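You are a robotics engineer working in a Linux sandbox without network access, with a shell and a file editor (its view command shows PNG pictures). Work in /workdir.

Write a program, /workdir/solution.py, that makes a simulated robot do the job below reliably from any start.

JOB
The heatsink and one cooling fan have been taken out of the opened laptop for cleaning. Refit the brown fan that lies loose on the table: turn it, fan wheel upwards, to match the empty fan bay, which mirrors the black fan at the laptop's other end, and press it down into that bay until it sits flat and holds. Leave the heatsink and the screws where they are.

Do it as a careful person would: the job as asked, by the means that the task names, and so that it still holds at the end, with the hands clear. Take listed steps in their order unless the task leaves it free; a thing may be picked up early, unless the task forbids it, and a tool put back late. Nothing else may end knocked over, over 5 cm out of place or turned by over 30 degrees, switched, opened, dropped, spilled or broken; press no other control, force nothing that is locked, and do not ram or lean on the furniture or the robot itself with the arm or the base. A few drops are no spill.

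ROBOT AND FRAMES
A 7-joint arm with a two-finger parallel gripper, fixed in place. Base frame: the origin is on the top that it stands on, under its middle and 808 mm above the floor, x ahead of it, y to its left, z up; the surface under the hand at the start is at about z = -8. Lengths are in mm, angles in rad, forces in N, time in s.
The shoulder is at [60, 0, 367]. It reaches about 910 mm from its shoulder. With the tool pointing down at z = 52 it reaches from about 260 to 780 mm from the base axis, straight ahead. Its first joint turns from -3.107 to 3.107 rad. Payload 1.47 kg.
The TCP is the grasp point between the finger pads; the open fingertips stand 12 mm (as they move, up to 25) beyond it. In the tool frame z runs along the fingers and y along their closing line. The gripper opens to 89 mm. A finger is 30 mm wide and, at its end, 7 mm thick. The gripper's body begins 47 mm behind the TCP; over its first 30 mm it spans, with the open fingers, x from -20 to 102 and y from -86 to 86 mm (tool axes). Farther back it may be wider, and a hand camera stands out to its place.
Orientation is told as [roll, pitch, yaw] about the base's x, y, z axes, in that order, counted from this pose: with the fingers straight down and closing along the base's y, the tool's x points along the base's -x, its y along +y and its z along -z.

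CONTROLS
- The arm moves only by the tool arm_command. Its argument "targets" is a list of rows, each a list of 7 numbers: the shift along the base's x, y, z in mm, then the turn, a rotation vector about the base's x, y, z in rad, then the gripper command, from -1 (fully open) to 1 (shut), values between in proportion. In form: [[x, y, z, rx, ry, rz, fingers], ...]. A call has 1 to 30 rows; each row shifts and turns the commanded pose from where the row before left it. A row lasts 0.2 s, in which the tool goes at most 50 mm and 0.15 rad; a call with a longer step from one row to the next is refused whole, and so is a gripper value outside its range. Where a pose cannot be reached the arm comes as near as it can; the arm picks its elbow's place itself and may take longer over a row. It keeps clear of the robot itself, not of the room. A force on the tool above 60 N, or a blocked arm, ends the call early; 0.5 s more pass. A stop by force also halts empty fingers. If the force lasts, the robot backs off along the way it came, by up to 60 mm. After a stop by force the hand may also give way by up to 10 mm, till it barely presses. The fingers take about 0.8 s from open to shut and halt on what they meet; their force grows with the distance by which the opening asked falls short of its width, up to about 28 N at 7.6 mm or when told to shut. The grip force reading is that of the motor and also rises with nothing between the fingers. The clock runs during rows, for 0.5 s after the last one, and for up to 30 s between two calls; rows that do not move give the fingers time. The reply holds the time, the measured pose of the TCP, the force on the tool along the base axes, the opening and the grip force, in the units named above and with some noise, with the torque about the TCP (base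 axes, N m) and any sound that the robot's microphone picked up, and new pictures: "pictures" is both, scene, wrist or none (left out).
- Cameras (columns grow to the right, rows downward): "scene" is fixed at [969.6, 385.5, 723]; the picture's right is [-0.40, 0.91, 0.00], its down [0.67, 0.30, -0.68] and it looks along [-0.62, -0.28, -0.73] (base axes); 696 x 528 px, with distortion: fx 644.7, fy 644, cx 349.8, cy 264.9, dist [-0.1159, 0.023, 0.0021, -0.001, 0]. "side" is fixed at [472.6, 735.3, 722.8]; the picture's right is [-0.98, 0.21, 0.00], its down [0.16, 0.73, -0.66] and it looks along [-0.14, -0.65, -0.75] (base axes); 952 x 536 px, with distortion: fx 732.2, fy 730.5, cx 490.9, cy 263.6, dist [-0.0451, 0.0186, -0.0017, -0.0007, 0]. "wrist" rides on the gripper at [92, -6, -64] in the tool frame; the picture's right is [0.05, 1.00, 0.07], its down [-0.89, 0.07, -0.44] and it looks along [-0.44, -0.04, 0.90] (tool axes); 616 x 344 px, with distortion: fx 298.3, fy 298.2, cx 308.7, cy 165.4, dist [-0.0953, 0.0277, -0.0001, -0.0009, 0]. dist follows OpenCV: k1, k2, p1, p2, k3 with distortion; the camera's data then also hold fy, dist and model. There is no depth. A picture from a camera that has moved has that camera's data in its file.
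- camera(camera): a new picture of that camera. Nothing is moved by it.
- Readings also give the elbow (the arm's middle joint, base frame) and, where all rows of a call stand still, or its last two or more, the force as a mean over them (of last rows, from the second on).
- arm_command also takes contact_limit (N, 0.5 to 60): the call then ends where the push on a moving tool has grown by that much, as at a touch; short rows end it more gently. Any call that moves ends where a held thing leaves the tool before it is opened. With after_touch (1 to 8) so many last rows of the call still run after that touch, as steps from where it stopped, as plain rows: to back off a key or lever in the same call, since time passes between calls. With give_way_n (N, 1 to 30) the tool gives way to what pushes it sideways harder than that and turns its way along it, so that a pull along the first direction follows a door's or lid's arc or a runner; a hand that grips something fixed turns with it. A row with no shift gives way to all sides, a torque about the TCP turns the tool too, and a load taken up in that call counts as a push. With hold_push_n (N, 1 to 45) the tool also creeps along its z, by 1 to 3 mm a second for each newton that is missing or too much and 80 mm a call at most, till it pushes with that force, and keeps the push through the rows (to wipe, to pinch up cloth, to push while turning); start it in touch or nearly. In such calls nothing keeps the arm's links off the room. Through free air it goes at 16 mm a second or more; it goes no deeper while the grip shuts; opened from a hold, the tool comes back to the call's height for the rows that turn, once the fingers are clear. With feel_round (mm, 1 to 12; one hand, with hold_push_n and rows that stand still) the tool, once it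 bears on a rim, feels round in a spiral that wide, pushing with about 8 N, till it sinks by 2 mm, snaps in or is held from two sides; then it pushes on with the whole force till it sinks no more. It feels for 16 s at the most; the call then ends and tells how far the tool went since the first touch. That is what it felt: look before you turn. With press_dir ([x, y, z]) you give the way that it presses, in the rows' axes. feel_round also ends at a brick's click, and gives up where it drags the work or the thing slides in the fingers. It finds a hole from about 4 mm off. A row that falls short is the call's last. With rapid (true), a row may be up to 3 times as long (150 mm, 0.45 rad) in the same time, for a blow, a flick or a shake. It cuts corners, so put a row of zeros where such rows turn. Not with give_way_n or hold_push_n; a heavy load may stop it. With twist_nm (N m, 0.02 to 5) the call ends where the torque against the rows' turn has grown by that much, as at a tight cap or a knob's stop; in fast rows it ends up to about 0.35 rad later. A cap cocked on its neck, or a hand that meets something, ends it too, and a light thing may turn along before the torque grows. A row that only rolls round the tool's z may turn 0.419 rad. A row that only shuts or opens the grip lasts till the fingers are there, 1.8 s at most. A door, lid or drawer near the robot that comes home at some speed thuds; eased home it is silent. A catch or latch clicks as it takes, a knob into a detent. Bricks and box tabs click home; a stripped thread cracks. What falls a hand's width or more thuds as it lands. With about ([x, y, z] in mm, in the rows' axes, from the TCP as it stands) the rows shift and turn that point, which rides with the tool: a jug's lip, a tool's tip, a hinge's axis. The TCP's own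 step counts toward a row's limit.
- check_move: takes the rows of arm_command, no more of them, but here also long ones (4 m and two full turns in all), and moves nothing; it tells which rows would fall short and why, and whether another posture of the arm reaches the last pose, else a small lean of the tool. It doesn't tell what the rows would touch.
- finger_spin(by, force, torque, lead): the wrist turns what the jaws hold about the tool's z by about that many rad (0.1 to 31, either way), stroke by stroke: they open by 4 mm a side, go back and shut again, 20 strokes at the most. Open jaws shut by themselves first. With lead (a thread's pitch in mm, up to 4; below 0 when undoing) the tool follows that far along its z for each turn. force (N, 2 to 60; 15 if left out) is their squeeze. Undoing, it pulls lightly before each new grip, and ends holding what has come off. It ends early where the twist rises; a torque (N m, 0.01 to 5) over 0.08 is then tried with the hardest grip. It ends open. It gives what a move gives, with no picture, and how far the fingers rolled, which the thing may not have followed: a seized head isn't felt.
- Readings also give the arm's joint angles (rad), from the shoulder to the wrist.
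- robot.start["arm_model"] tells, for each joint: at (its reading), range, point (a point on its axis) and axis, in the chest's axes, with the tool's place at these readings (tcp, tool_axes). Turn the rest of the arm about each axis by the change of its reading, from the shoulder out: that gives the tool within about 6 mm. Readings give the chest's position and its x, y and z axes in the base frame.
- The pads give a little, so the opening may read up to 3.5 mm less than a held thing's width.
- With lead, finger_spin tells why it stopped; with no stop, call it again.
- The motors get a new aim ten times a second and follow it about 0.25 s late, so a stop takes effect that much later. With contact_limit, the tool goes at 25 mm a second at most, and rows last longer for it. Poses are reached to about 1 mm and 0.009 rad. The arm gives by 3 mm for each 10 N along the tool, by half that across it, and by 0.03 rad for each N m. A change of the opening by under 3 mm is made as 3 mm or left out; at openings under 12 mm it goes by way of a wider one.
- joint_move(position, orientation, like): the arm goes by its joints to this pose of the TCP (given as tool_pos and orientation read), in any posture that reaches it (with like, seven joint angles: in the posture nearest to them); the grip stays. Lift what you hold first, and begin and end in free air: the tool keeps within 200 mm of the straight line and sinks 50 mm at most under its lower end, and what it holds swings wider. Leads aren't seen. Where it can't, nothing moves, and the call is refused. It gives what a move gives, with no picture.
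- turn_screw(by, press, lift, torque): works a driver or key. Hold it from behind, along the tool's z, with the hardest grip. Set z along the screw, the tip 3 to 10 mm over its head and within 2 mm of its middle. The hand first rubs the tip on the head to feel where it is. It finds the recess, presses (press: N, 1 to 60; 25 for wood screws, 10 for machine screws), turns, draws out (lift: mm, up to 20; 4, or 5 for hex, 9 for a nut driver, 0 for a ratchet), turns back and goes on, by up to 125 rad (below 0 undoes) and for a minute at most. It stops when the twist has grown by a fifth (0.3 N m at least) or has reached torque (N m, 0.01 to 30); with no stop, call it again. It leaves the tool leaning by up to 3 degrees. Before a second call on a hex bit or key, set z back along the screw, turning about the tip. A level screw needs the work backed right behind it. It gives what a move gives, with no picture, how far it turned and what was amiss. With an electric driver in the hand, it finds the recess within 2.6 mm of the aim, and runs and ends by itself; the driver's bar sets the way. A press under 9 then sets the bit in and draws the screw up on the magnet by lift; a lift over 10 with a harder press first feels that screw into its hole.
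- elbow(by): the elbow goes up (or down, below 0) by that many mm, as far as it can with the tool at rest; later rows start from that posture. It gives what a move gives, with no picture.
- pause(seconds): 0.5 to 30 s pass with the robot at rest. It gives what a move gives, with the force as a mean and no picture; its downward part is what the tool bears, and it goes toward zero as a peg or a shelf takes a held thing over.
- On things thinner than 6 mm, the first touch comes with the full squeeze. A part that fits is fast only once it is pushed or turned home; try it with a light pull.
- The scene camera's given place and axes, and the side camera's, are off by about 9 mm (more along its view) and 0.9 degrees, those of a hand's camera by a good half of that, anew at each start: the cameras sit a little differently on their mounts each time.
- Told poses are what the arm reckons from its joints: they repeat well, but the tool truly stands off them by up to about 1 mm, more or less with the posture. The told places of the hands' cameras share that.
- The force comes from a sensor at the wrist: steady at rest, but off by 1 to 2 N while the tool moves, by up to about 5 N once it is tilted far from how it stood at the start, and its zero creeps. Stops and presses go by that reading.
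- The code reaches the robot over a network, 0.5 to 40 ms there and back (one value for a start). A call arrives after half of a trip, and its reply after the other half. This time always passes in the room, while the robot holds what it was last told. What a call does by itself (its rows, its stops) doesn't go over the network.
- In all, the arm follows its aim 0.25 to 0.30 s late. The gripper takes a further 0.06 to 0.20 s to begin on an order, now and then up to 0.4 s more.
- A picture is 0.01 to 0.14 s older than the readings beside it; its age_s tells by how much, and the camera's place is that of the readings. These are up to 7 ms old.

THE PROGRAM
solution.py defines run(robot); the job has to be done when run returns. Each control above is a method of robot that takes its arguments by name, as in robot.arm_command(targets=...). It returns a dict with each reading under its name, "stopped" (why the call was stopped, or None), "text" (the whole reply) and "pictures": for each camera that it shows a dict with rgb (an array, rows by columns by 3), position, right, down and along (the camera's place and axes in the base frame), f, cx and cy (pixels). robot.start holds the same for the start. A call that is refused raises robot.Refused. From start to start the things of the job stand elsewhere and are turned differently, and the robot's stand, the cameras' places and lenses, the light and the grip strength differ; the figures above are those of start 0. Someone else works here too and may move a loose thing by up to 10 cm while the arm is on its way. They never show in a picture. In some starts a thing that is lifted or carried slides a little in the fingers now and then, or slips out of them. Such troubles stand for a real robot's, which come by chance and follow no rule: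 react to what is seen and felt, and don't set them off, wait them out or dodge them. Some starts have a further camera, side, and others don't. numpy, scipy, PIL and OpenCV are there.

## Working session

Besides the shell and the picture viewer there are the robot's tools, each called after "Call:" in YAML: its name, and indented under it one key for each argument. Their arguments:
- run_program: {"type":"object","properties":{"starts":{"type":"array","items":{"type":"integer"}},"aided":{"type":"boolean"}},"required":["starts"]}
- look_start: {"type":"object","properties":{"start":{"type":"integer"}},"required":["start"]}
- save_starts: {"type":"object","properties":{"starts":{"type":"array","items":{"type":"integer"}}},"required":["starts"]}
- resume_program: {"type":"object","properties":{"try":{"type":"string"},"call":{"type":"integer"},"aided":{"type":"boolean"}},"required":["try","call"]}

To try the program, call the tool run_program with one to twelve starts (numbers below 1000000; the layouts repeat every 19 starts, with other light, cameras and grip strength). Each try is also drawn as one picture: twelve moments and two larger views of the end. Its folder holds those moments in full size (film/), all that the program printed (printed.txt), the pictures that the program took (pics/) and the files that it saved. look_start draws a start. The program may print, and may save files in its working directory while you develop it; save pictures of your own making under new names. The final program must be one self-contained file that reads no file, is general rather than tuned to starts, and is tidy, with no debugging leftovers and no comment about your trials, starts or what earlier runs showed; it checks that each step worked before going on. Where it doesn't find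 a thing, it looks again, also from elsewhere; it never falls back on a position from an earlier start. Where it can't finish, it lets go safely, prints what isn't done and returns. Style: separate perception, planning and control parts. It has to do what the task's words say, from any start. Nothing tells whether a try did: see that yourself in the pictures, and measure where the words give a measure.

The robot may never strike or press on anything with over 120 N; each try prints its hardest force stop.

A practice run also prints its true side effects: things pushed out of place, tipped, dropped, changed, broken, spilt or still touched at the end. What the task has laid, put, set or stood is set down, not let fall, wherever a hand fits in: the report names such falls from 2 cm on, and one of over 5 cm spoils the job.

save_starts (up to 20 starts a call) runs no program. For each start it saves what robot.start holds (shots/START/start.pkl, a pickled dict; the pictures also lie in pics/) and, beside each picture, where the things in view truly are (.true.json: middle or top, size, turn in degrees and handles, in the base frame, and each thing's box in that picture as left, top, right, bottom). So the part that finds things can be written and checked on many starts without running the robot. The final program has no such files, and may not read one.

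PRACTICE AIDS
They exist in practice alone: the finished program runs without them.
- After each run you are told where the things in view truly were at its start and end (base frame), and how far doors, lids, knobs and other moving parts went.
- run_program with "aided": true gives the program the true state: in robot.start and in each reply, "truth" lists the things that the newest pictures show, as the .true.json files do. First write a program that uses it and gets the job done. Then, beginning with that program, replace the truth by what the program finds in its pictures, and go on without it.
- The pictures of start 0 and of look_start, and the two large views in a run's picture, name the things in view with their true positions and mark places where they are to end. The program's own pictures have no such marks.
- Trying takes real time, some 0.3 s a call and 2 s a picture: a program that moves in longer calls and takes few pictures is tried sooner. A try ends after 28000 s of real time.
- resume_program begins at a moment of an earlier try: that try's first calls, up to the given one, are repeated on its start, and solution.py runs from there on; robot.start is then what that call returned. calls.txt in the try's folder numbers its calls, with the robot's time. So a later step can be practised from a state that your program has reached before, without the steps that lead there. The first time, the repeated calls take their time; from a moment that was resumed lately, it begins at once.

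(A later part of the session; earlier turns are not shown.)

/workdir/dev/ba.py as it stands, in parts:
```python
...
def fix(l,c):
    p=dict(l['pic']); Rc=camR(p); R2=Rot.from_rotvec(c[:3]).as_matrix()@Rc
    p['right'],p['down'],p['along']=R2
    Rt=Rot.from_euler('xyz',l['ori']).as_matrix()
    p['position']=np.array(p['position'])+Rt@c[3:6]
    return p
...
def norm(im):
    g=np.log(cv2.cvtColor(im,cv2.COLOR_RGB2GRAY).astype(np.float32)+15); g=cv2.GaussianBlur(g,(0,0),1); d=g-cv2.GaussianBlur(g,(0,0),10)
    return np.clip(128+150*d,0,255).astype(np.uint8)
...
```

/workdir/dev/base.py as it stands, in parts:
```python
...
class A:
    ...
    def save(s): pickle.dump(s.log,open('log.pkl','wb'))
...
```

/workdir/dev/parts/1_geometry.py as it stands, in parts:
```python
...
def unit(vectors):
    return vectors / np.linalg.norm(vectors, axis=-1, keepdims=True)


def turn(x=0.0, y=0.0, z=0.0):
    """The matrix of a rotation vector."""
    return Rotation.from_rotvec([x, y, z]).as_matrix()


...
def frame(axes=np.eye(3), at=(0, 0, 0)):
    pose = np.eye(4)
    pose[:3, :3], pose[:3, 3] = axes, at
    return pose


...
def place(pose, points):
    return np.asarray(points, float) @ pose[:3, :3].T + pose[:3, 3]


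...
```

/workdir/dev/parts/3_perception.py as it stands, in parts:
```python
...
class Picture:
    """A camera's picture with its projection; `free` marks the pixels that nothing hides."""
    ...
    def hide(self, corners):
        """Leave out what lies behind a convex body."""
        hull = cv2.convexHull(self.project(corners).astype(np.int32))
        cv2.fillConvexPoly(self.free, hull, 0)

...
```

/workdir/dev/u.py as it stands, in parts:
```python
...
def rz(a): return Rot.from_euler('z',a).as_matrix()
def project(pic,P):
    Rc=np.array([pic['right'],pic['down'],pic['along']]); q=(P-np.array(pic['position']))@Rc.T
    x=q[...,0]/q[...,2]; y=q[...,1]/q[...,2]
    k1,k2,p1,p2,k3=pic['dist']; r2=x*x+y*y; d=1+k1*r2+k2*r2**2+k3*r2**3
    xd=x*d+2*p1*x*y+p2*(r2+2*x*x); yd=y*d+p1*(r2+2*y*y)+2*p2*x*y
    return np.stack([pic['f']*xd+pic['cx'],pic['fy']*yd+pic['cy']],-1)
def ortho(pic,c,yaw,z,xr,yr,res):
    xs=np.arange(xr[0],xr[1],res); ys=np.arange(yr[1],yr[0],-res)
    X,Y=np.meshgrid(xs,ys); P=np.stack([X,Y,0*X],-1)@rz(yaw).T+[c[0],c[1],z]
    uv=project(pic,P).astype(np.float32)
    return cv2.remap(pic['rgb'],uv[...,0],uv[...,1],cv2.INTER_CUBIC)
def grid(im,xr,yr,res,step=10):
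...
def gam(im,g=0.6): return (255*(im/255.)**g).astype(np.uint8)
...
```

```bash
cd /workdir; cat dev/collect.py; cat dev/u.py; cat dev/last.py
```

```text
import numpy as np, pickle
from scipy.spatial.transform import Rotation
DOWN=np.diag([-1.,1,-1])
def wrap(a): return (a+np.pi)%(2*np.pi)-np.pi
def turn(axis,a): return Rotation.from_euler(axis,a).as_matrix()
def frame(R=np.eye(3),p=(0,0,0)):
    T=np.eye(4); T[:3,:3]=R; T[:3,3]=p; return T
def apply(T,P): return np.asarray(P,float)@T[:3,:3].T+T[:3,3]
def heading(v): return np.arctan2(v[1],v[0])
def raised(T,h): return frame(p=(0,0,h))@T
def tip(w): return np.interp(w,[0,20,40,66,78,89],[24.1,25,23.9,19.5,16.1,11.9])
def corners(w): return np.array([[x,y*(w/2+7),tip(w)] for x in(-15,15) for y in(-1,1)])
class Arm:
    def __init__(s,robot):
        s.robot=robot; s.state=robot.start; s.aim=s.pose; s.grip=-1.; s.log=[]; s.T={}; s.note(robot.start)
        s.shoulder=np.array([60,0,367.])
        p=robot.start['pictures']['wrist']
        s.mount=np.linalg.inv(s.pose)@frame(np.array([p['right'],p['down'],p['along']]).T,p['position'])
    def note(s,r):
        for t in r.get('truth') or []: s.T[t['name']]=t
    @property
    def pose(s): return frame(Rotation.from_euler('xyz',s.state['orientation']).as_matrix()@DOWN,s.state['tool_pos'])
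    def twist(s,T): return wrap(heading(T[:3,3]-s.shoulder)-heading(T[:3,0]))
    def stretch(s,T):
        v=T[:3,3]-247*T[:3,2]-s.shoulder; u=v-(v@T[:3,2])*T[:3,2]
        return np.linalg.norm(v-76*u/np.linalg.norm(u))-648.9
    def send(s,rows,**k):
        r=s.robot.arm_command(targets=[[*map(float,x),s.grip] for x in rows],**k); s.state=r
        if r['stopped'] or 'out of reach' in r['text']: s.aim=s.pose
        else:
            for x in rows: s.aim=frame(Rotation.from_rotvec(x[3:]).as_matrix()@s.aim[:3,:3],s.aim[:3,3]+x[:3])
        if 'out of reach' in r['text'] or 'heard' in r or (r['stopped'] and 'contact_limit' not in k): s.say('  !')
        return r
    def say(s,t):
        r=s.state
        print(t,r['tool_pos'],r['ft_force'],r['opening'],np.round(r['joint angles'],1).tolist(),[l[:130] for l in r['text'].split('\n') if l.startswith(('heard','stopped','out of'))])
    def move(s,T,step=35,**k):
        A=s.aim; now=s.state['joint angles'][6]; now+=wrap(s.twist(A)-now)
        dy=wrap(heading(T[:3,3]-s.shoulder)-heading(A[:3,3]-s.shoulder))-(s.twist(T)-now)
        rest=Rotation.from_matrix((turn('z',dy)@A[:3,:3]).T@T[:3,:3]).as_rotvec()
        d=T[:3,3]-A[:3,3]
        n=int(max(1,np.ceil(np.linalg.norm(d)/step),np.ceil((abs(dy)+np.linalg.norm(rest))/0.145)))
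        Rs=[turn('z',dy*i/n)@A[:3,:3]@Rotation.from_rotvec(rest*i/n).as_matrix() for i in range(n+1)]
        rows=[np.r_[d/n,Rotation.from_matrix(b@a.T).as_rotvec()] for a,b in zip(Rs,Rs[1:])]+[np.zeros(6)]*2
        for i in range(0,len(rows),30):
            r=s.send(rows[i:i+30],**k)
            if r['stopped']: break
        return r
    def fingers(s,w): s.grip=float(np.clip(1-2*w/89,-1,1)); return s.send([np.zeros(6)])
    def touch(s,d,f=3): return s.send([np.array([0,0,-1,0,0,0.])]*int(d),contact_limit=f)
    def shot(s,tag):
        r=s.robot.camera(camera='wrist'); s.note(r); open('q.txt','a').write(f"{tag} {s.state['tool_pos']} {np.round(s.state['joint angles'],2).tolist()} {s.state['elbow'][2]}\n")
        s.log.append(dict(tag=tag,pic=r['pictures']['wrist'],pos=s.state['tool_pos'],ori=s.state['orientation'],opening=s.state['opening'],T=dict(s.T)))
    def view(s,target,R,side=0,clear=40,dist=130):
        ray=R@s.mount[:3,:3]@[side,-0.08,1]; ray/=np.linalg.norm(ray)
        p=target-R@s.mount[:3,3]
        low=(corners(89)@R.T)[:,2].min()+p[2]-target[2]
        T=frame(R,p-ray*max(dist,(clear-low)/-ray[2]))
        while s.stretch(T)>-10:
            v=s.shoulder-T[:3,3]; T[:3,3]+=3*v/np.linalg.norm(v)
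        return T
def rel(a):
    L=a.T['opened laptop']; F=a.T['brown cooling fan']
    R=turn('z',np.radians(L['yaw'])).T
    print('   REL',(R@(np.array(F['centre'])-L['centre'])).round(1),F['yaw']-L['yaw'],'tilt',F['tilt'],F['foot_top_z'])
def job(a):
    def tp(n,off): t=a.T[n]; return frame(turn('z',np.radians(t['yaw'])),t['centre'])@frame(p=off)
    seat=tp('opened laptop',[-118.6,-26,3])
    def grasp(k,flip,lean):
        w,c,yaw=[(69.2,[0,5],np.pi/2),(83.5,[1,3.1],0)][k]
        R=turn('z',yaw+flip)@DOWN@turn('y',lean)
        pt=np.array([-15 if lean else 0,0,tip(w)])
        return frame(R,np.r_[c,-5.7]-R@pt-(2*turn('z',yaw+flip)@DOWN[:,0] if lean else 0)),w,lean
    opts=[grasp(k,f,l) for l in (0,np.radians(32)) for k in (0,1) for f in (0,np.pi)]
    g,w,lean=[o for o in opts if a.stretch(seat@o[0])<-8 and abs(a.twist(seat@o[0]))<np.pi/2][0]
    P=seat@g; print('grasp',w,lean,a.stretch(P))
    R=P[:3,:3]; r=np.radians
    look=apply(seat,[20,-5,-3])
    first=True
    az=heading(look-a.shoulder); inward=np.array([-np.sin(az),np.cos(az),0])
    for yaw,ln,side in ((0,0,0),(40,0,0),(0,15,0),(-40,0,0),(0,-12,0),(0,0,0.4),(0,0,-0.4)):
        T=a.view(look,Rotation.from_rotvec(inward*r(ln)).as_matrix()@R@turn('z',r(yaw)),side)
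        if first: a.move(raised(T,a.aim[2,3]-T[2,3])); a.shot('high'); a.say('high'); first=False
        a.move(T); a.shot('bay')
    a.move(a.view(apply(seat,[0,0,0]),R,0,20,115)); a.shot('bay1')
    if not lean:
        for x in (110,230):
            for y in (-30,80):
                a.move(a.view(apply(seat,[x,y,0]),R@turn('y',0.3),0,80,180)); a.shot('lap')
    a.move(raised(a.aim,60))
    T=a.view(apply(seat,[35,-230,0]),R,0,100); a.move(T); a.shot('fanhigh')
    fan=tp('brown cooling fan',[0,0,3]); K=fan@g
    for side in (0.3,-0.3,0):
        a.move(a.view(fan[:3,3],K[:3,:3],side,25,115)); a.shot('fan')
    fan=tp('brown cooling fan',[0,0,3]); K=fan@g
    wide=min(89,w+11); a.grip=1-2*wide/89
    a.move(raised(K,10)); a.shot('pre'); a.touch(20); a.say('table %.1f'%(apply(a.pose,corners(wide))[:,2].min()-fan[2,3]))
    a.move(a.aim@frame(p=(0,0,-(tip(w)-tip(wide))))); a.fingers(0); a.say('shut'); a.shot('shut'); rel(a)
    a.move(raised(a.aim,30),10); a.shot('lift')
    rr=a.move(raised(P,a.aim[2,3]-P[2,3]),25); a.shot('over'); rel(a)
    if rr['stopped']: return
    a.move(raised(P,8),10); a.shot('over2')
    a.touch(15); a.say('down %.1f'%(a.pose[2,3]-P[2,3])); a.shot('touch'); rel(a)
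    a.fingers(w+7); a.move(raised(a.aim,20)); a.grip=-1.
    a.move(a.view(apply(seat,[0,0,0]),R,0,20,115)); a.shot('placed'); rel(a)
    pw=44
    a.grip=1-2*pw/89
    a.move(raised(P@frame(p=(0,0,tip(w)-tip(pw))),14)); a.touch(15,4); a.say('press')
    if 'heard' not in a.state: a.touch(15,14); a.say('press2')
    a.move(raised(a.aim,20)); a.grip=-1.
    for side in (0.3,-0.3,0):
        a.move(a.view(apply(seat,[0,0,0]),R,side,20,115)); a.shot('pressed')
    rel(a)
def run(robot):
    import sys; sys.stdout=open('out.txt','w',buffering=1)
    a=Arm(robot)
    try: job(a)
    finally: pickle.dump(a.log,open('log.pkl','wb'))
import numpy as np, cv2, pickle, glob, json
from scipy.spatial.transform import Rotation as Rot
def rz(a): return Rot.from_euler('z',a).as_matrix()
def project(pic,P):
    Rc=np.array([pic['right'],pic['down'],pic['along']]); q=(P-np.array(pic['position']))@Rc.T
    x=q[...,0]/q[...,2]; y=q[...,1]/q[...,2]
    k1,k2,p1,p2,k3=pic['dist']; r2=x*x+y*y; d=1+k1*r2+k2*r2**2+k3*r2**3
    xd=x*d+2*p1*x*y+p2*(r2+2*x*x); yd=y*d+p1*(r2+2*y*y)+2*p2*x*y
    return np.stack([pic['f']*xd+pic['cx'],pic['fy']*yd+pic['cy']],-1)
def ortho(pic,c,yaw,z,xr,yr,res):
    xs=np.arange(xr[0],xr[1],res); ys=np.arange(yr[1],yr[0],-res)
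    X,Y=np.meshgrid(xs,ys); P=np.stack([X,Y,0*X],-1)@rz(yaw).T+[c[0],c[1],z]
    uv=project(pic,P).astype(np.float32)
    return cv2.remap(pic['rgb'],uv[...,0],uv[...,1],cv2.INTER_CUBIC)
def grid(im,xr,yr,res,step=10):
    im=np.ascontiguousarray(im)
    for x in range(int(np.ceil(xr[0]/step))*step,int(xr[1]),step):
        u=int(round((x-xr[0])/res)); cv2.putText(im,str(x),(u-10,12),0,0.35,(0,255,255),1)
        for y in range(int(np.ceil(yr[0]/step))*step,int(yr[1]),step):
            v=int(round((yr[1]-y)/res)); cv2.circle(im,(u,v),1,(0,255,255),-1)
    for y in range(int(np.ceil(yr[0]/step))*step,int(yr[1]),step):
        v=int(round((yr[1]-y)/res)); cv2.putText(im,str(y),(0,v+4),0,0.35,(0,255,255),1)
    return im
def gam(im,g=0.6): return (255*(im/255.)**g).astype(np.uint8)
def save(n,im): cv2.imwrite('/workdir/pics/'+n+'.png',im[...,::-1] if im.ndim==3 else im)
def truth(s):
    T={}
    for f in glob.glob(f'/workdir/shots/{s}/pics/*.true.json'):
        for t in json.load(open(f))['things']: T[t['name']]=t
    return T
import sys; sys.path.insert(0,'/workdir/dev')
from u import *
d=sorted(glob.glob('/workdir/runs/*'))[-1]
L=pickle.load(open(d+'/log.pkl','rb'))
n=int(sys.argv[1]); cols=int(sys.argv[2]) if len(sys.argv)>2 else 3
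ims=[cv2.putText(cv2.resize(gam(l['pic']['rgb'],0.75),(616,344)),l['tag'],(5,20),0,0.6,(0,255,0),2) for l in L[-n:]]
while len(ims)%cols: ims.append(ims[0]*0)
save('a',np.vstack([np.hstack(ims[i:i+cols]) for i in range(0,len(ims),cols)]))
```

```bash
cd /workdir; cat dev/ba6.py; cat dev/ba.py | head -60; python -c "
import pickle
C=pickle.load(open('dev/C.pkl','rb')); print(C)
L=pickle.load(open('runs/010_start11/log.pkl','rb')); print([l['tag'] for l in L]); print(L[0]['pic'].keys()); print(L[-1]['T']['opened laptop'],L[-1]['T']['brown cooling fan'])
"; nproc; ls pics | head -50
```

```text
from ba import *
def calib6(L,ctr,z):
    c=np.zeros(6)
    for it in range(3):
        UV,OK=tracks(L,c,ctr,z)
        for j in range(2):
            s=least_squares(lambda x:resid(x,L,UV,OK)[0][OK].ravel(),c,loss='soft_l1',f_scale=0.3,x_scale=[.01]*3+[1]*3)
            c=s.x; r,P=resid(c,L,UV,OK); k=np.abs(r).max((0,2))<1.5; UV=UV[:,k];OK=OK[:,k]
        r,P=resid(c,L,UV,OK); z=np.median(P[:,2])
    print(c.round(4),OK.sum(1),'rms',np.sqrt((r[OK]**2).mean()).round(3),'z',np.percentile(P[:,2],[25,50,75]).round(2),ctr[2])
    return c
if __name__=='__main__':
    C={}
    for d in ['009_start8','010_start9','010_start10','010_start11','010_start13']:
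        L=pickle.load(open(f'../runs/{d}/log.pkl','rb')); t=L[0]['T']['opened laptop']
        ctr=np.array(t['centre'])+rz(np.radians(t['yaw']))@[-100,-30,0]
        C[d]=calib6([l for l in L if l['tag'] in('bay','bay1')],ctr,ctr[2])
    pickle.dump(C,open('C.pkl','wb'))
    d='010_start11'; L=pickle.load(open(f'../runs/{d}/log.pkl','rb')); t=L[0]['T']['opened laptop']; yaw=np.radians(t['yaw'])
    ctr=np.array(t['centre'])+rz(yaw)@[-117.9,-26.3,0]
    xr,yr,res=(-75,310),(-110,165),0.21
    O=[];W=[]
    for l in L:
        if l['tag'] not in ('bay','bay1','lap','high'): continue
        p=fix(l,C[d]); O.append(ortho(p,ctr,yaw,ctr[2]-0.5,xr,yr,res).astype(float))
        m=np.zeros((344,616),np.float32); m[2:215,2:-2]=1; m[:-2,260:370]=1; m[:2]=0
        m=np.minimum(cv2.distanceTransform(m.astype(np.uint8),2,3),100)**3*(1e-5 if l['tag']=='high' else 1)
        W.append(np.maximum(0,ortho(dict(p,rgb=m),ctr,yaw,ctr[2]-0.5,xr,yr,res))[...,None])
    M=sum(o*w for o,w in zip(O,W))/(sum(W)+1e-6)
    save('a',grid(gam(M),xr,yr,res,10))
from u import *
from scipy.optimize import least_squares
R0=np.diag([-1.,1,-1])
def camR(p):
    R=np.array([p['right'],p['down'],p['along']]); U,_,V=np.linalg.svd(R); return U@V
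def fix(l,c):
    p=dict(l['pic']); Rc=camR(p); R2=Rot.from_rotvec(c[:3]).as_matrix()@Rc
    p['right'],p['down'],p['along']=R2
    Rt=Rot.from_euler('xyz',l['ori']).as_matrix()
    p['position']=np.array(p['position'])+Rt@c[3:6]
    return p
def rays(p,uv):
    K=np.array([[p['f'],0,p['cx']],[0,p['fy'],p['cy']],[0,0,1]])
    n=cv2.undistortPointsIter(np.array(uv,float).reshape(-1,1,2),K,np.array(p['dist']),None,None,(3,30,1e-9))[:,0]
    d=np.c_[n,np.ones(len(n))]@camR(p); return d/np.linalg.norm(d,axis=1,keepdims=True)
def norm(im):
    g=np.log(cv2.cvtColor(im,cv2.COLOR_RGB2GRAY).astype(np.float32)+15); g=cv2.GaussianBlur(g,(0,0),1); d=g-cv2.GaussianBlur(g,(0,0),10)
    return np.clip(128+150*d,0,255).astype(np.uint8)
def tracks(L,c,ctr,z,half=110,res=0.33):
    pics=[fix(l,c) for l in L]; r=(-half,half)
    O=[ortho(p,ctr,0,z,r,r,res) for p in pics]; M=[cv2.erode((o.max(-1)>0).astype(np.uint8),np.ones((25,25))) for o in O]
    N=[norm(o) for o in O]
    pts=cv2.goodFeaturesToTrack(N[0],600,0.02,8,mask=M[0],blockSize=7)
    UV=[];OK=[]
    for p,n,m in zip(pics,N,M):
        q,st,_=cv2.calcOpticalFlowPyrLK(N[0],n,pts,None,winSize=(21,21),maxLevel=4)
        b,st2,_=cv2.calcOpticalFlowPyrLK(n,N[0],q,None,winSize=(21,21),maxLevel=4)
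        ok=(st[:,0]>0)&(st2[:,0]>0)&(np.linalg.norm(b-pts,axis=2)[:,0]<0.5)
        q=q[:,0]
        for i in np.where(ok)[0]:
            A=cv2.getRectSubPix(N[0],(21,21),tuple(pts[i,0])).astype(float);B=cv2.getRectSubPix(n,(21,21),tuple(q[i])).astype(float)
            ok[i]=np.corrcoef(A.ravel(),B.ravel())[0,1]>0.85 and m[int(np.clip(q[i,1],0,len(m)-1)),int(np.clip(q[i,0],0,len(m)-1))]>0
        P=np.c_[ctr[0]-half+q[:,0]*res,ctr[1]+half-q[:,1]*res,np.full(len(q),z)]
        UV.append(project(p,P)); OK.append(ok)
    UV=np.array(UV);OK=np.array(OK); k=OK.sum(0)>=3
    return UV[:,k],OK[:,k]
def tri(pics,UV,OK):
    A=0;b=0
    for p,uv,ok in zip(pics,UV,OK):
        d=rays(p,uv); Q=(np.eye(3)-d[:,:,None]*d[:,None,:])*ok[:,None,None]; A=A+Q; b=b+Q@p['position']
    return np.linalg.solve(A,b[...,None])[...,0]
def resid(c,L,UV,OK):
    pics=[fix(l,c) for l in L]; P=tri(pics,UV,OK)
    return np.array([(project(p,P)-uv) for p,uv in zip(pics,UV)])*OK[...,None],P
def calib(L,ctr,z,verbose=True):
    c=np.zeros(6)
    for it in range(3):
        UV,OK=tracks(L,c,ctr,z)
        for j in range(2):
            s=least_squares(lambda x:resid(np.r_[x,0],L,UV,OK)[0][OK].ravel(),c[:5],loss='soft_l1',f_scale=0.3,x_scale=[.01]*3+[1]*2)
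            c=np.r_[s.x,0]; r,P=resid(c,L,UV,OK); k=np.abs(r).max((0,2))<1.5; UV=UV[:,k];OK=OK[:,k]
        r,P=resid(c,L,UV,OK); z=np.median(P[:,2])
        if verbose: print(c.round(4),OK.sum(1),'rms',np.sqrt((r[OK]**2).mean()).round(3),'z',np.percentile(P[:,2],[10,25,50,75,90]).round(2))
    if verbose: print((r.sum(1)/np.maximum(1,OK.sum(1))[:,None]).round(2).tolist())
    return c,P
if __name__=='__main__':
    L=pickle.load(open('../runs/004_start0/log.pkl','rb'))
    c,P=calib([l for l in L if l['tag']=='bay'],[615,230],2)
    F=[l for l in L if l['tag']=='fan']
    z=np.median(P[:,2])-4
{'009_start8': array([ 2.85193976e-04, -2.81808337e-03,  7.55044037e-03,  2.19033600e-01,
        1.02902188e+00, -5.80898608e+00]), '010_start9': array([ 1.38325796e-03, -1.17285119e-02, -1.00913139e-02,  2.44917322e-01,
       -2.62127725e+00,  6.21055691e-02]), '010_start10': array([ 4.02099729e-03, -8.78601514e-03, -7.54316404e-03,  5.71135245e+00,
       -7.52102680e+00, -1.14311013e+00]), '010_start11': array([-1.15579215e-02,  8.94639680e-04,  4.17556605e-03,  1.42923856e-01,
       -4.02115811e-01,  2.53819521e+00]), '010_start13': array([-2.99532053e-03,  5.31215890e-03,  9.45458238e-03, -1.20528469e+01,
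        1.01850463e-01,  7.84900901e+00])}
['high', 'bay', 'bay', 'bay', 'bay', 'bay', 'bay', 'bay', 'bay1', 'lap', 'lap', 'lap', 'lap', 'fanhigh', 'fan', 'fan', 'fan', 'pre', 'shut', 'lift', 'over', 'over2', 'touch', 'placed', 'pressed', 'pressed', 'pressed']
dict_keys(['position', 'right', 'down', 'along', 'f', 'cx', 'cy', 'fy', 'dist', 'model', 'age_s', 'rgb'])
{'name': 'opened laptop', 'centre': [474.0, 114.0, 6.0], 'size': [359.0, 253.0, 10.0], 'yaw': -133.0, 'tilt': 0, 'foot_top_z': [1.0, 11.0]} {'name': 'brown cooling fan', 'centre': [535.0, 218.0, 6.0], 'size': [71.0, 91.0, 6.0], 'yaw': -134.0, 'tilt': 0, 'foot_top_z': [3.0, 9.0]}
2
a.png
m_scene0.png
m_scene1.png
m_wrist0.png
m_wrist1.png
```

View /workdir/start0/pics/000_scene.png

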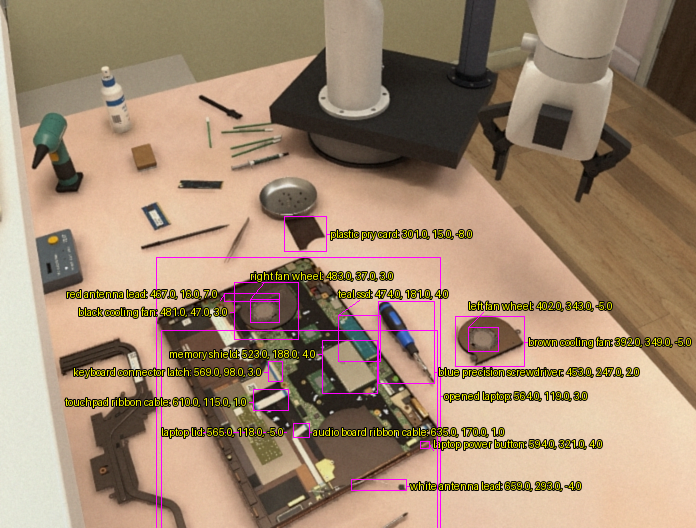

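```bash
cd /workdir/dev; cat > mos3.py <<'E'
from ba import *
import sys
C=pickle.load(open('C.pkl','rb'))
def mosaic(d,xr,yr,res,tags=('bay','bay1'),dz=-0.5):
    L=pickle.load(open(f'../runs/{d}/log.pkl','rb')); t=L[0]['T']['opened laptop']; yaw=np.radians(t['yaw'])
    ctr=np.array(t['centre'])+rz(yaw)@[-117.9,-26.3,0]
    O=[];W=[]
    for l in L:
        if l['tag'] not in tags: continue
        p=fix(l,C[d]); O.append(ortho(p,ctr,yaw,ctr[2]+dz,xr,yr,res).astype(float))
        m=np.zeros((344,616),np.float32); m[2:215,2:-2]=1; m[:-2,260:370]=1; m[:2]=0
        m=np.minimum(cv2.distanceTransform(m.astype(np.uint8),2,3),100)**3*(1e-5 if l['tag']=='high' else 1)
        W.append(np.maximum(0,ortho(dict(p,rgb=m),ctr,yaw,ctr[2]+dz,xr,yr,res))[...,None])
    return sum(o*w for o,w in zip(O,W))/(sum(W)+1e-6)
if __name__=='__main__':
    xr,yr,res=(-75,140),(-110,100),0.2
    save('a',grid(gam(mosaic('010_start11',xr,yr,res)),xr,yr,res,10))
E
python mos3.py
```

```text
(no output)
```

View /workdir/pics/a.png

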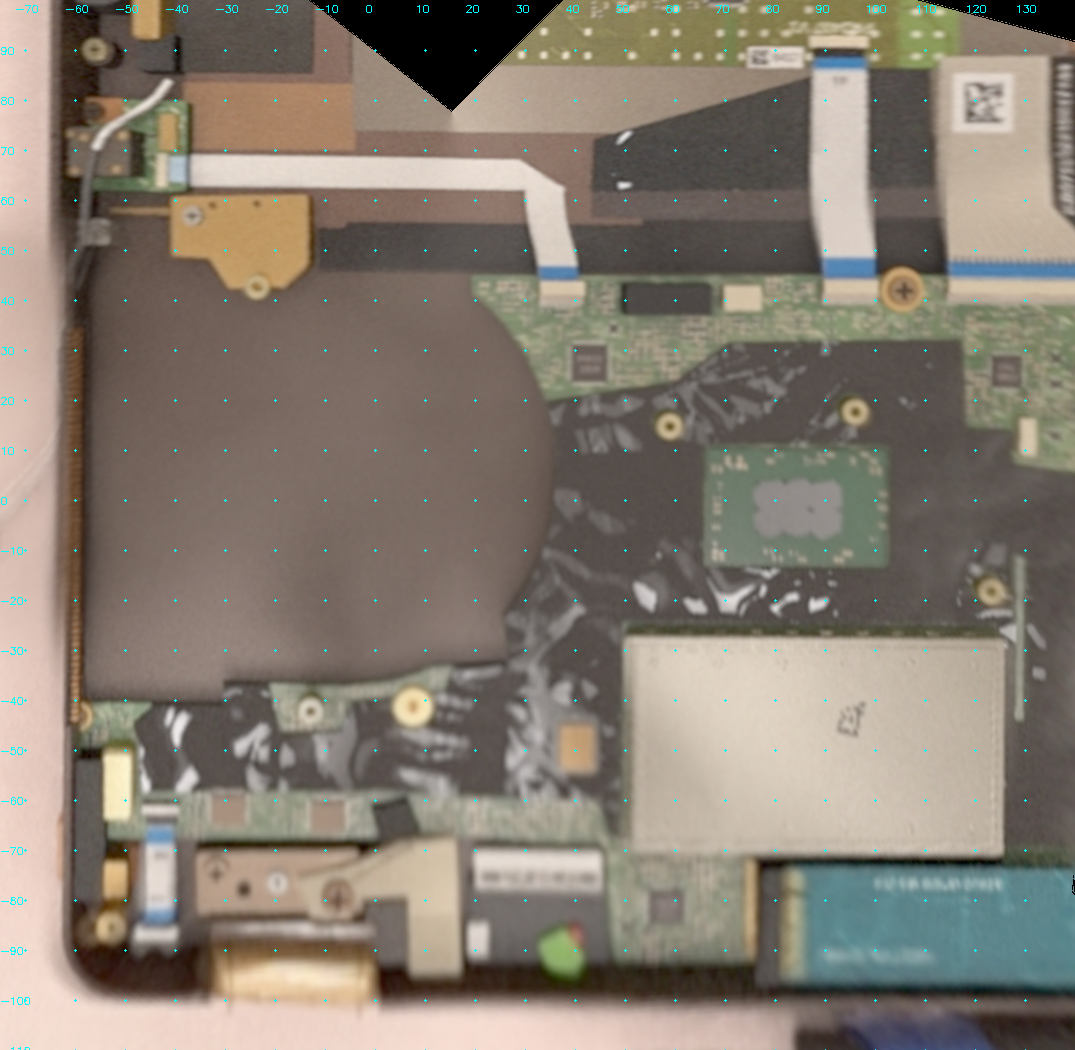

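```bash
cd /workdir/dev; cat > v1.py <<'E'
from u import *
ims=[]
for d in ['009_start8','010_start11','010_start13','010_start10']:
    L=pickle.load(open(f'../runs/{d}/log.pkl','rb'))
    row=[]
    for tag in ('fan','over2','pressed'):
        l=[l for l in L if l['tag']==tag][-1]
        row.append(gam(l['pic']['rgb'],0.7))
    ims.append(np.hstack(row))
save('a',np.vstack(ims))
E
python v1.py
```

```text
(no output)
```

View /workdir/pics/a.png

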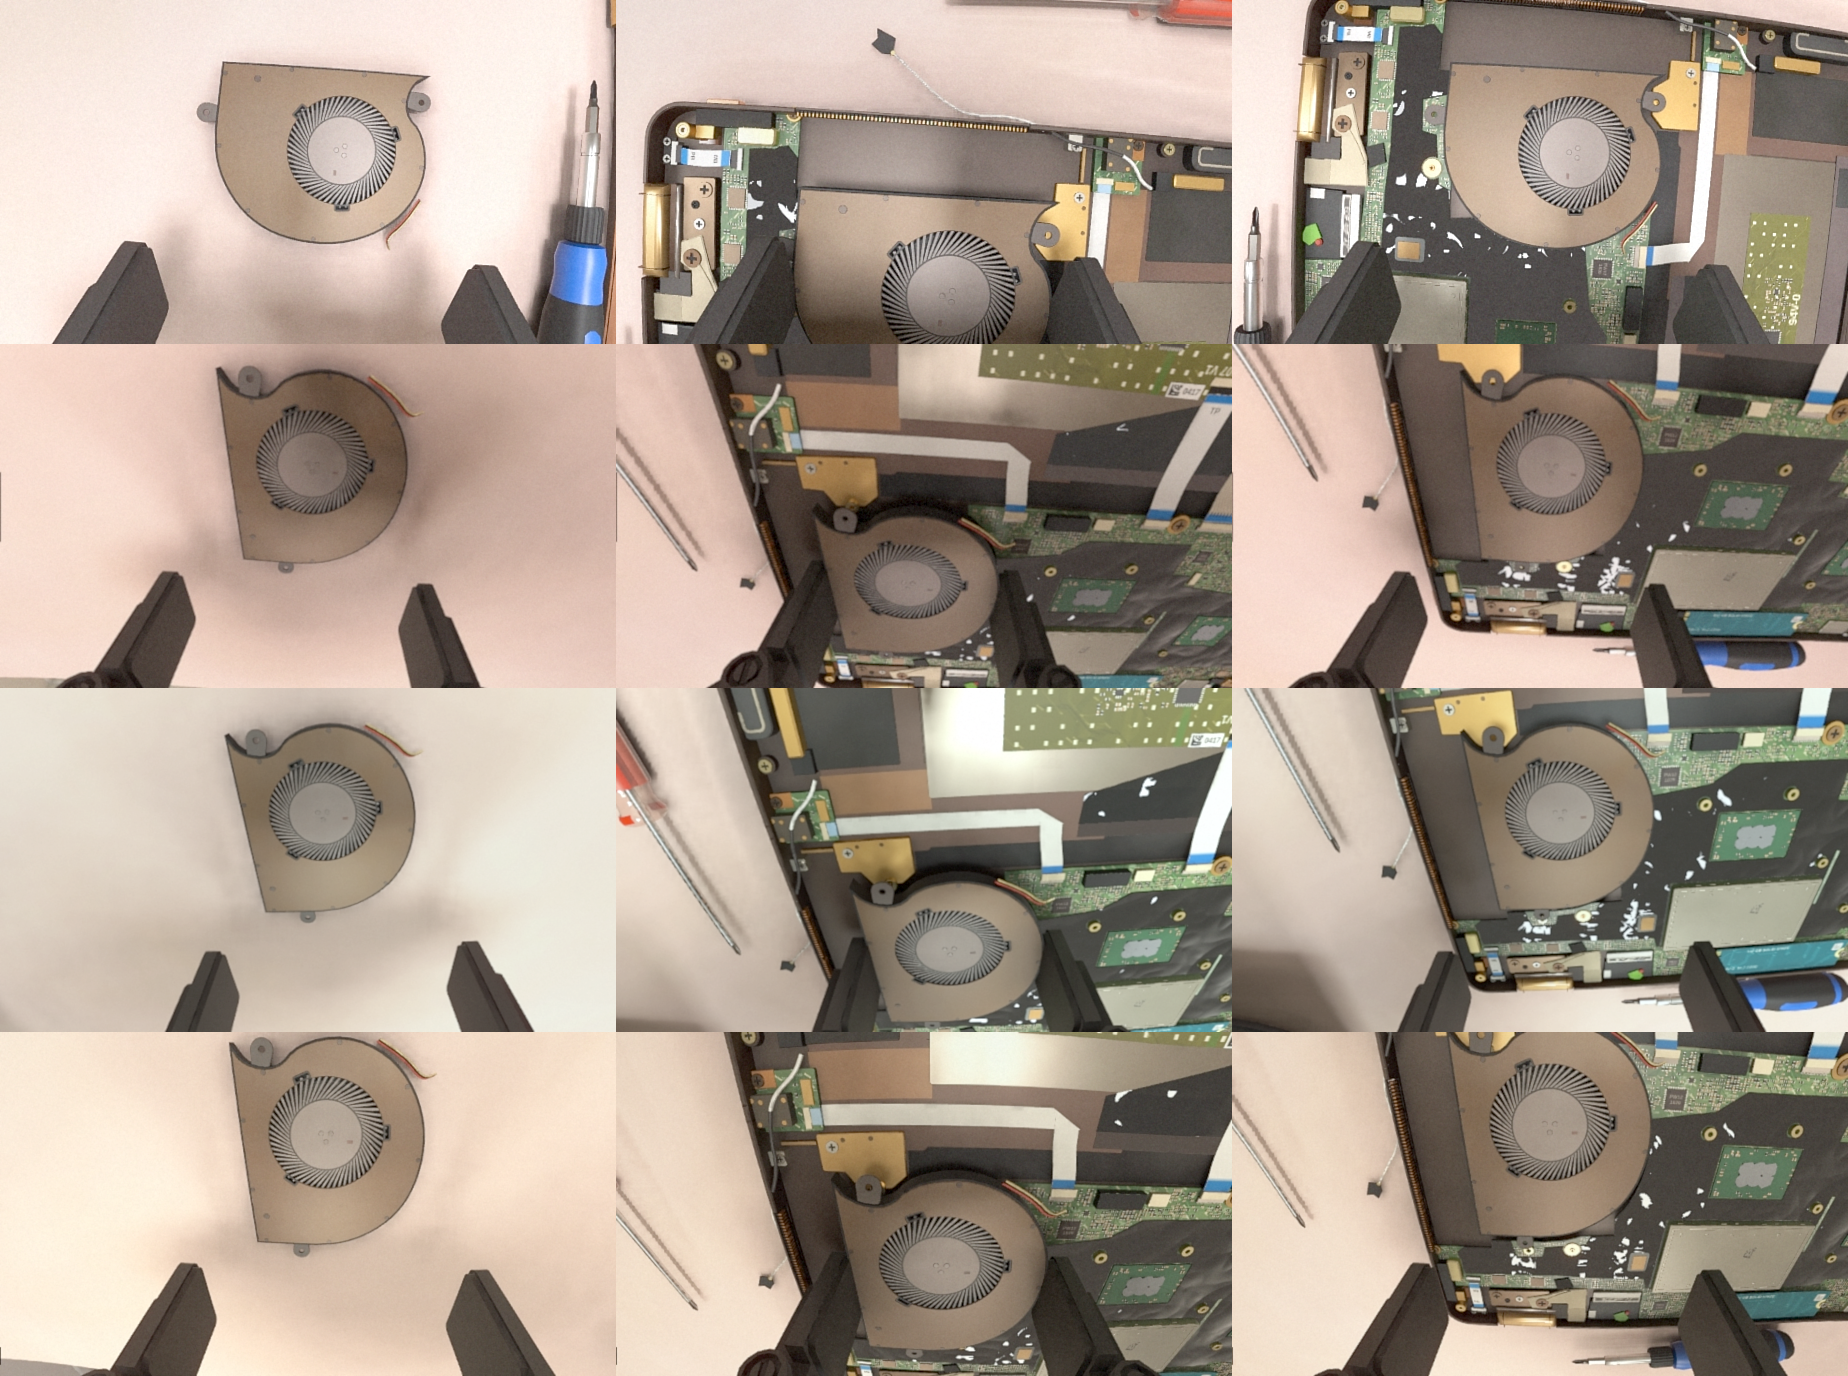

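```bash
cd /workdir/dev; cat > parts/2_models.py <<'E'
# ======================================================================================
# What the things look like
#
# A drawing is a list of strokes, each with its brighter side on the left. All drawings use the
# fan's frame (for the laptop: that of the seated fan). Its origin is in the middle of the fan's
# top, x runs from the flat outlet to the round back, and z points out of the wheel's side.
# ======================================================================================

def line(z, *corners):
    return np.array([(x, y, z) for x, y in corners], float)


def box(z, left, right, low, high):
    return line(z, (left, low), (right, low), (right, high), (left, high), (left, low))


def circle(z, x, y, radius):
    angles = np.linspace(0, 2 * np.pi, 90)
    return line(z, *zip(x + radius * np.cos(angles), y + radius * np.sin(angles)))


def distance_along(stroke):
    return np.r_[0, np.cumsum(np.linalg.norm(np.diff(stroke, axis=0), axis=1))]


def curve(z, *through):
    knots = distance_along(line(z, *through))
    return CubicSpline(knots, line(z, *through))(np.linspace(0, knots[-1], 200))


def dark(stroke):
    return stroke[::-1]


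class Edges:
    """Evenly spaced points on a drawing; `sided` tells whether the brighter side matters."""

    def __init__(self, strokes, spacing, sided=True):
        points, tangents = [], []
        for stroke in strokes:
            knots = distance_along(stroke)
            stations = np.arange(spacing / 2, knots[-1], spacing)
            piece = np.searchsorted(knots, stations) - 1
            tangents.append(unit(np.diff(stroke, axis=0))[piece])
            points.append(stroke[piece] + tangents[-1] * (stations - knots[piece])[:, None])
        self.points, self.tangents, self.sided = np.vstack(points), np.vstack(tangents), sided


E
cat > raw.py <<'E'
# kind, name, dark, z, numbers
FAN=[('line','outlet',0,0,[(-33.9,41),(-33.9,-36.7),(-8,-37.8)]),
('curve','back',0,0,[(-8,-37.8),(0,-37.4),(9.7,-34.6),(19.5,-28.9),(29.3,-16.1),(34.3,5),(29.3,26.6),(19.5,38),(9.8,43),(2,44.3),(-4.9,43.8),(-9.7,42.1),(-14.6,38.7),(-18.7,36.3),(-23.5,35.5),(-28.3,36.8),(-32.6,40.4)]),
('circle','hub',0,-0.5,[-2.3,11.4,13.1]),('circle','intake',1,0,[-2.3,11.4,21.3])]
BAY=[('line','orange plate',0,-4.5,[(-41,60),(-41,48.5),(-33.5,48.3),(-29,42)]),
('line','orange plate',0,-4.5,[(-18.5,42),(-13,47.5),(-13,60)]),
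('line','audio ribbon',0,-5,[(-11,62.3),(29.8,62)]),
('line','audio ribbon',0,-5,[(37.5,62.5),(29,68.3),(-36,69.2)]),
('line','board',0,-3.5,[(32,45),(19.4,45),(19.4,41),(25,35),(30,28),(34,20),(60,24),(71,31.6),(118,32),(118.5,14)]),
('box','processor',0,-3,[66,102.6,-13.2,11.2]),
('box','shield',0,0,[51.3,125.3,-69,-26]),
('circle','standoff',0,-2,[58.8,15,2.7]),('circle','standoff',0,-2,[96,17.8,2.7]),
('circle','screw',0,-3,[105.5,42,4.2]),
('box','chip',1,-3,[39.4,46.4,23.6,31]),
('box','socket',0,-2.5,[69.6,77.4,38,43.2]),
('line','touchpad ribbon',0,-4,[(87.6,84),(87.2,62),(89,50)]),('line','touchpad ribbon',0,-4,[(99.8,50),(98.4,62),(98.4,84)]),
('line','touchpad plate',0,-6,[(-4,73.6),(48,73.6),(84,85)]),
('circle','gold disc',0,-3,[7.4,-41.4,4]),
('line','tab',0,-3.5,[(-21,-37),(-19,-46),(-7,-46)]),
('line','board strip',0,-3.5,[(24,-59),(8,-58.4),(-45,-58)]),
('box','label',0,-3,[20,45,-78,-70]),
('line','hinge plate',0,-3,[(-4,-69.4),(-35.6,-69.4),(-35.6,-82.6),(-15,-82.6)]),
('line','power ribbon',0,-3,[(-46,-68),(-46,-82)]),('line','power ribbon',0,-3,[(-40.4,-82),(-40.4,-68)]),
('box','pad',0,-1,[-54.4,-48.6,-63,-49]),
]
E
cat > lib.py <<'E'
import sys,glob,pickle
src=''.join(open(f).read() for f in sorted(glob.glob('/workdir/dev/parts/*.py')))
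exec(compile(src,'solution','exec'))
from u import save,gam,truth,grid,ortho
def stroke(s):
    k,n,d,z,v=s; a=globals()[k](z,*v); return a[::-1] if d else a
def tool_of(l): return frame(Rotation.from_euler('xyz',l['ori']).as_matrix()@np.diag([-1.,1,-1]),l['pos'])
def tpose(t,off): return frame(turn(z=np.radians(t['yaw'])),t['centre'])@frame(at=off)
def draw(rgb,pic,items,s=2):
    im=gam(rgb,0.7).copy(); im[pic.free==0,2]=160
    im=cv2.resize(im,None,fx=s,fy=s,interpolation=cv2.INTER_CUBIC)
    for e,sg,col in items:
        for p in pic.project(sg.place(e.points)):
            cv2.circle(im,tuple(int(v) for v in np.rint(((p+.5)*s-.5)*8)),8,col,-1,cv2.LINE_AA,3)
    return im
E
cat > t1.py <<'E'
from lib import *
def tip(w): return np.interp(w,[0,20,40,66,78,89],[24.1,25,23.9,19.5,16.1,11.9])
def finger(w,s):
    t=tip(w)
    return [(x*a,s*(w/2+y),t-b) for x in(-1,1) for a,b,ys in ((13,-1,(-1.5,8)),(16,12,(-1.5,12)),(17,45,(-1.5,35))) for y in ys]
C=pickle.load(open('C.pkl','rb'))
from ba import fix
ims=[]
for d in ['009_start8','010_start11','010_start13','010_start10']:
    L=pickle.load(open(f'../runs/{d}/log.pkl','rb'))
    row=[]
    for tag in ('fan','lift'):
        l=[l for l in L if l['tag']==tag][-1]
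        p=Picture(fix(l,C[d]))
        for s in (-1,1): p.hide(place(tool_of(l),finger(l['opening'],s)))
        row.append(draw(l['pic']['rgb'],p,[],1))
    ims.append(np.hstack(row))
save('a',np.vstack(ims))
E
python t1.py
```

```text
(no output)
```

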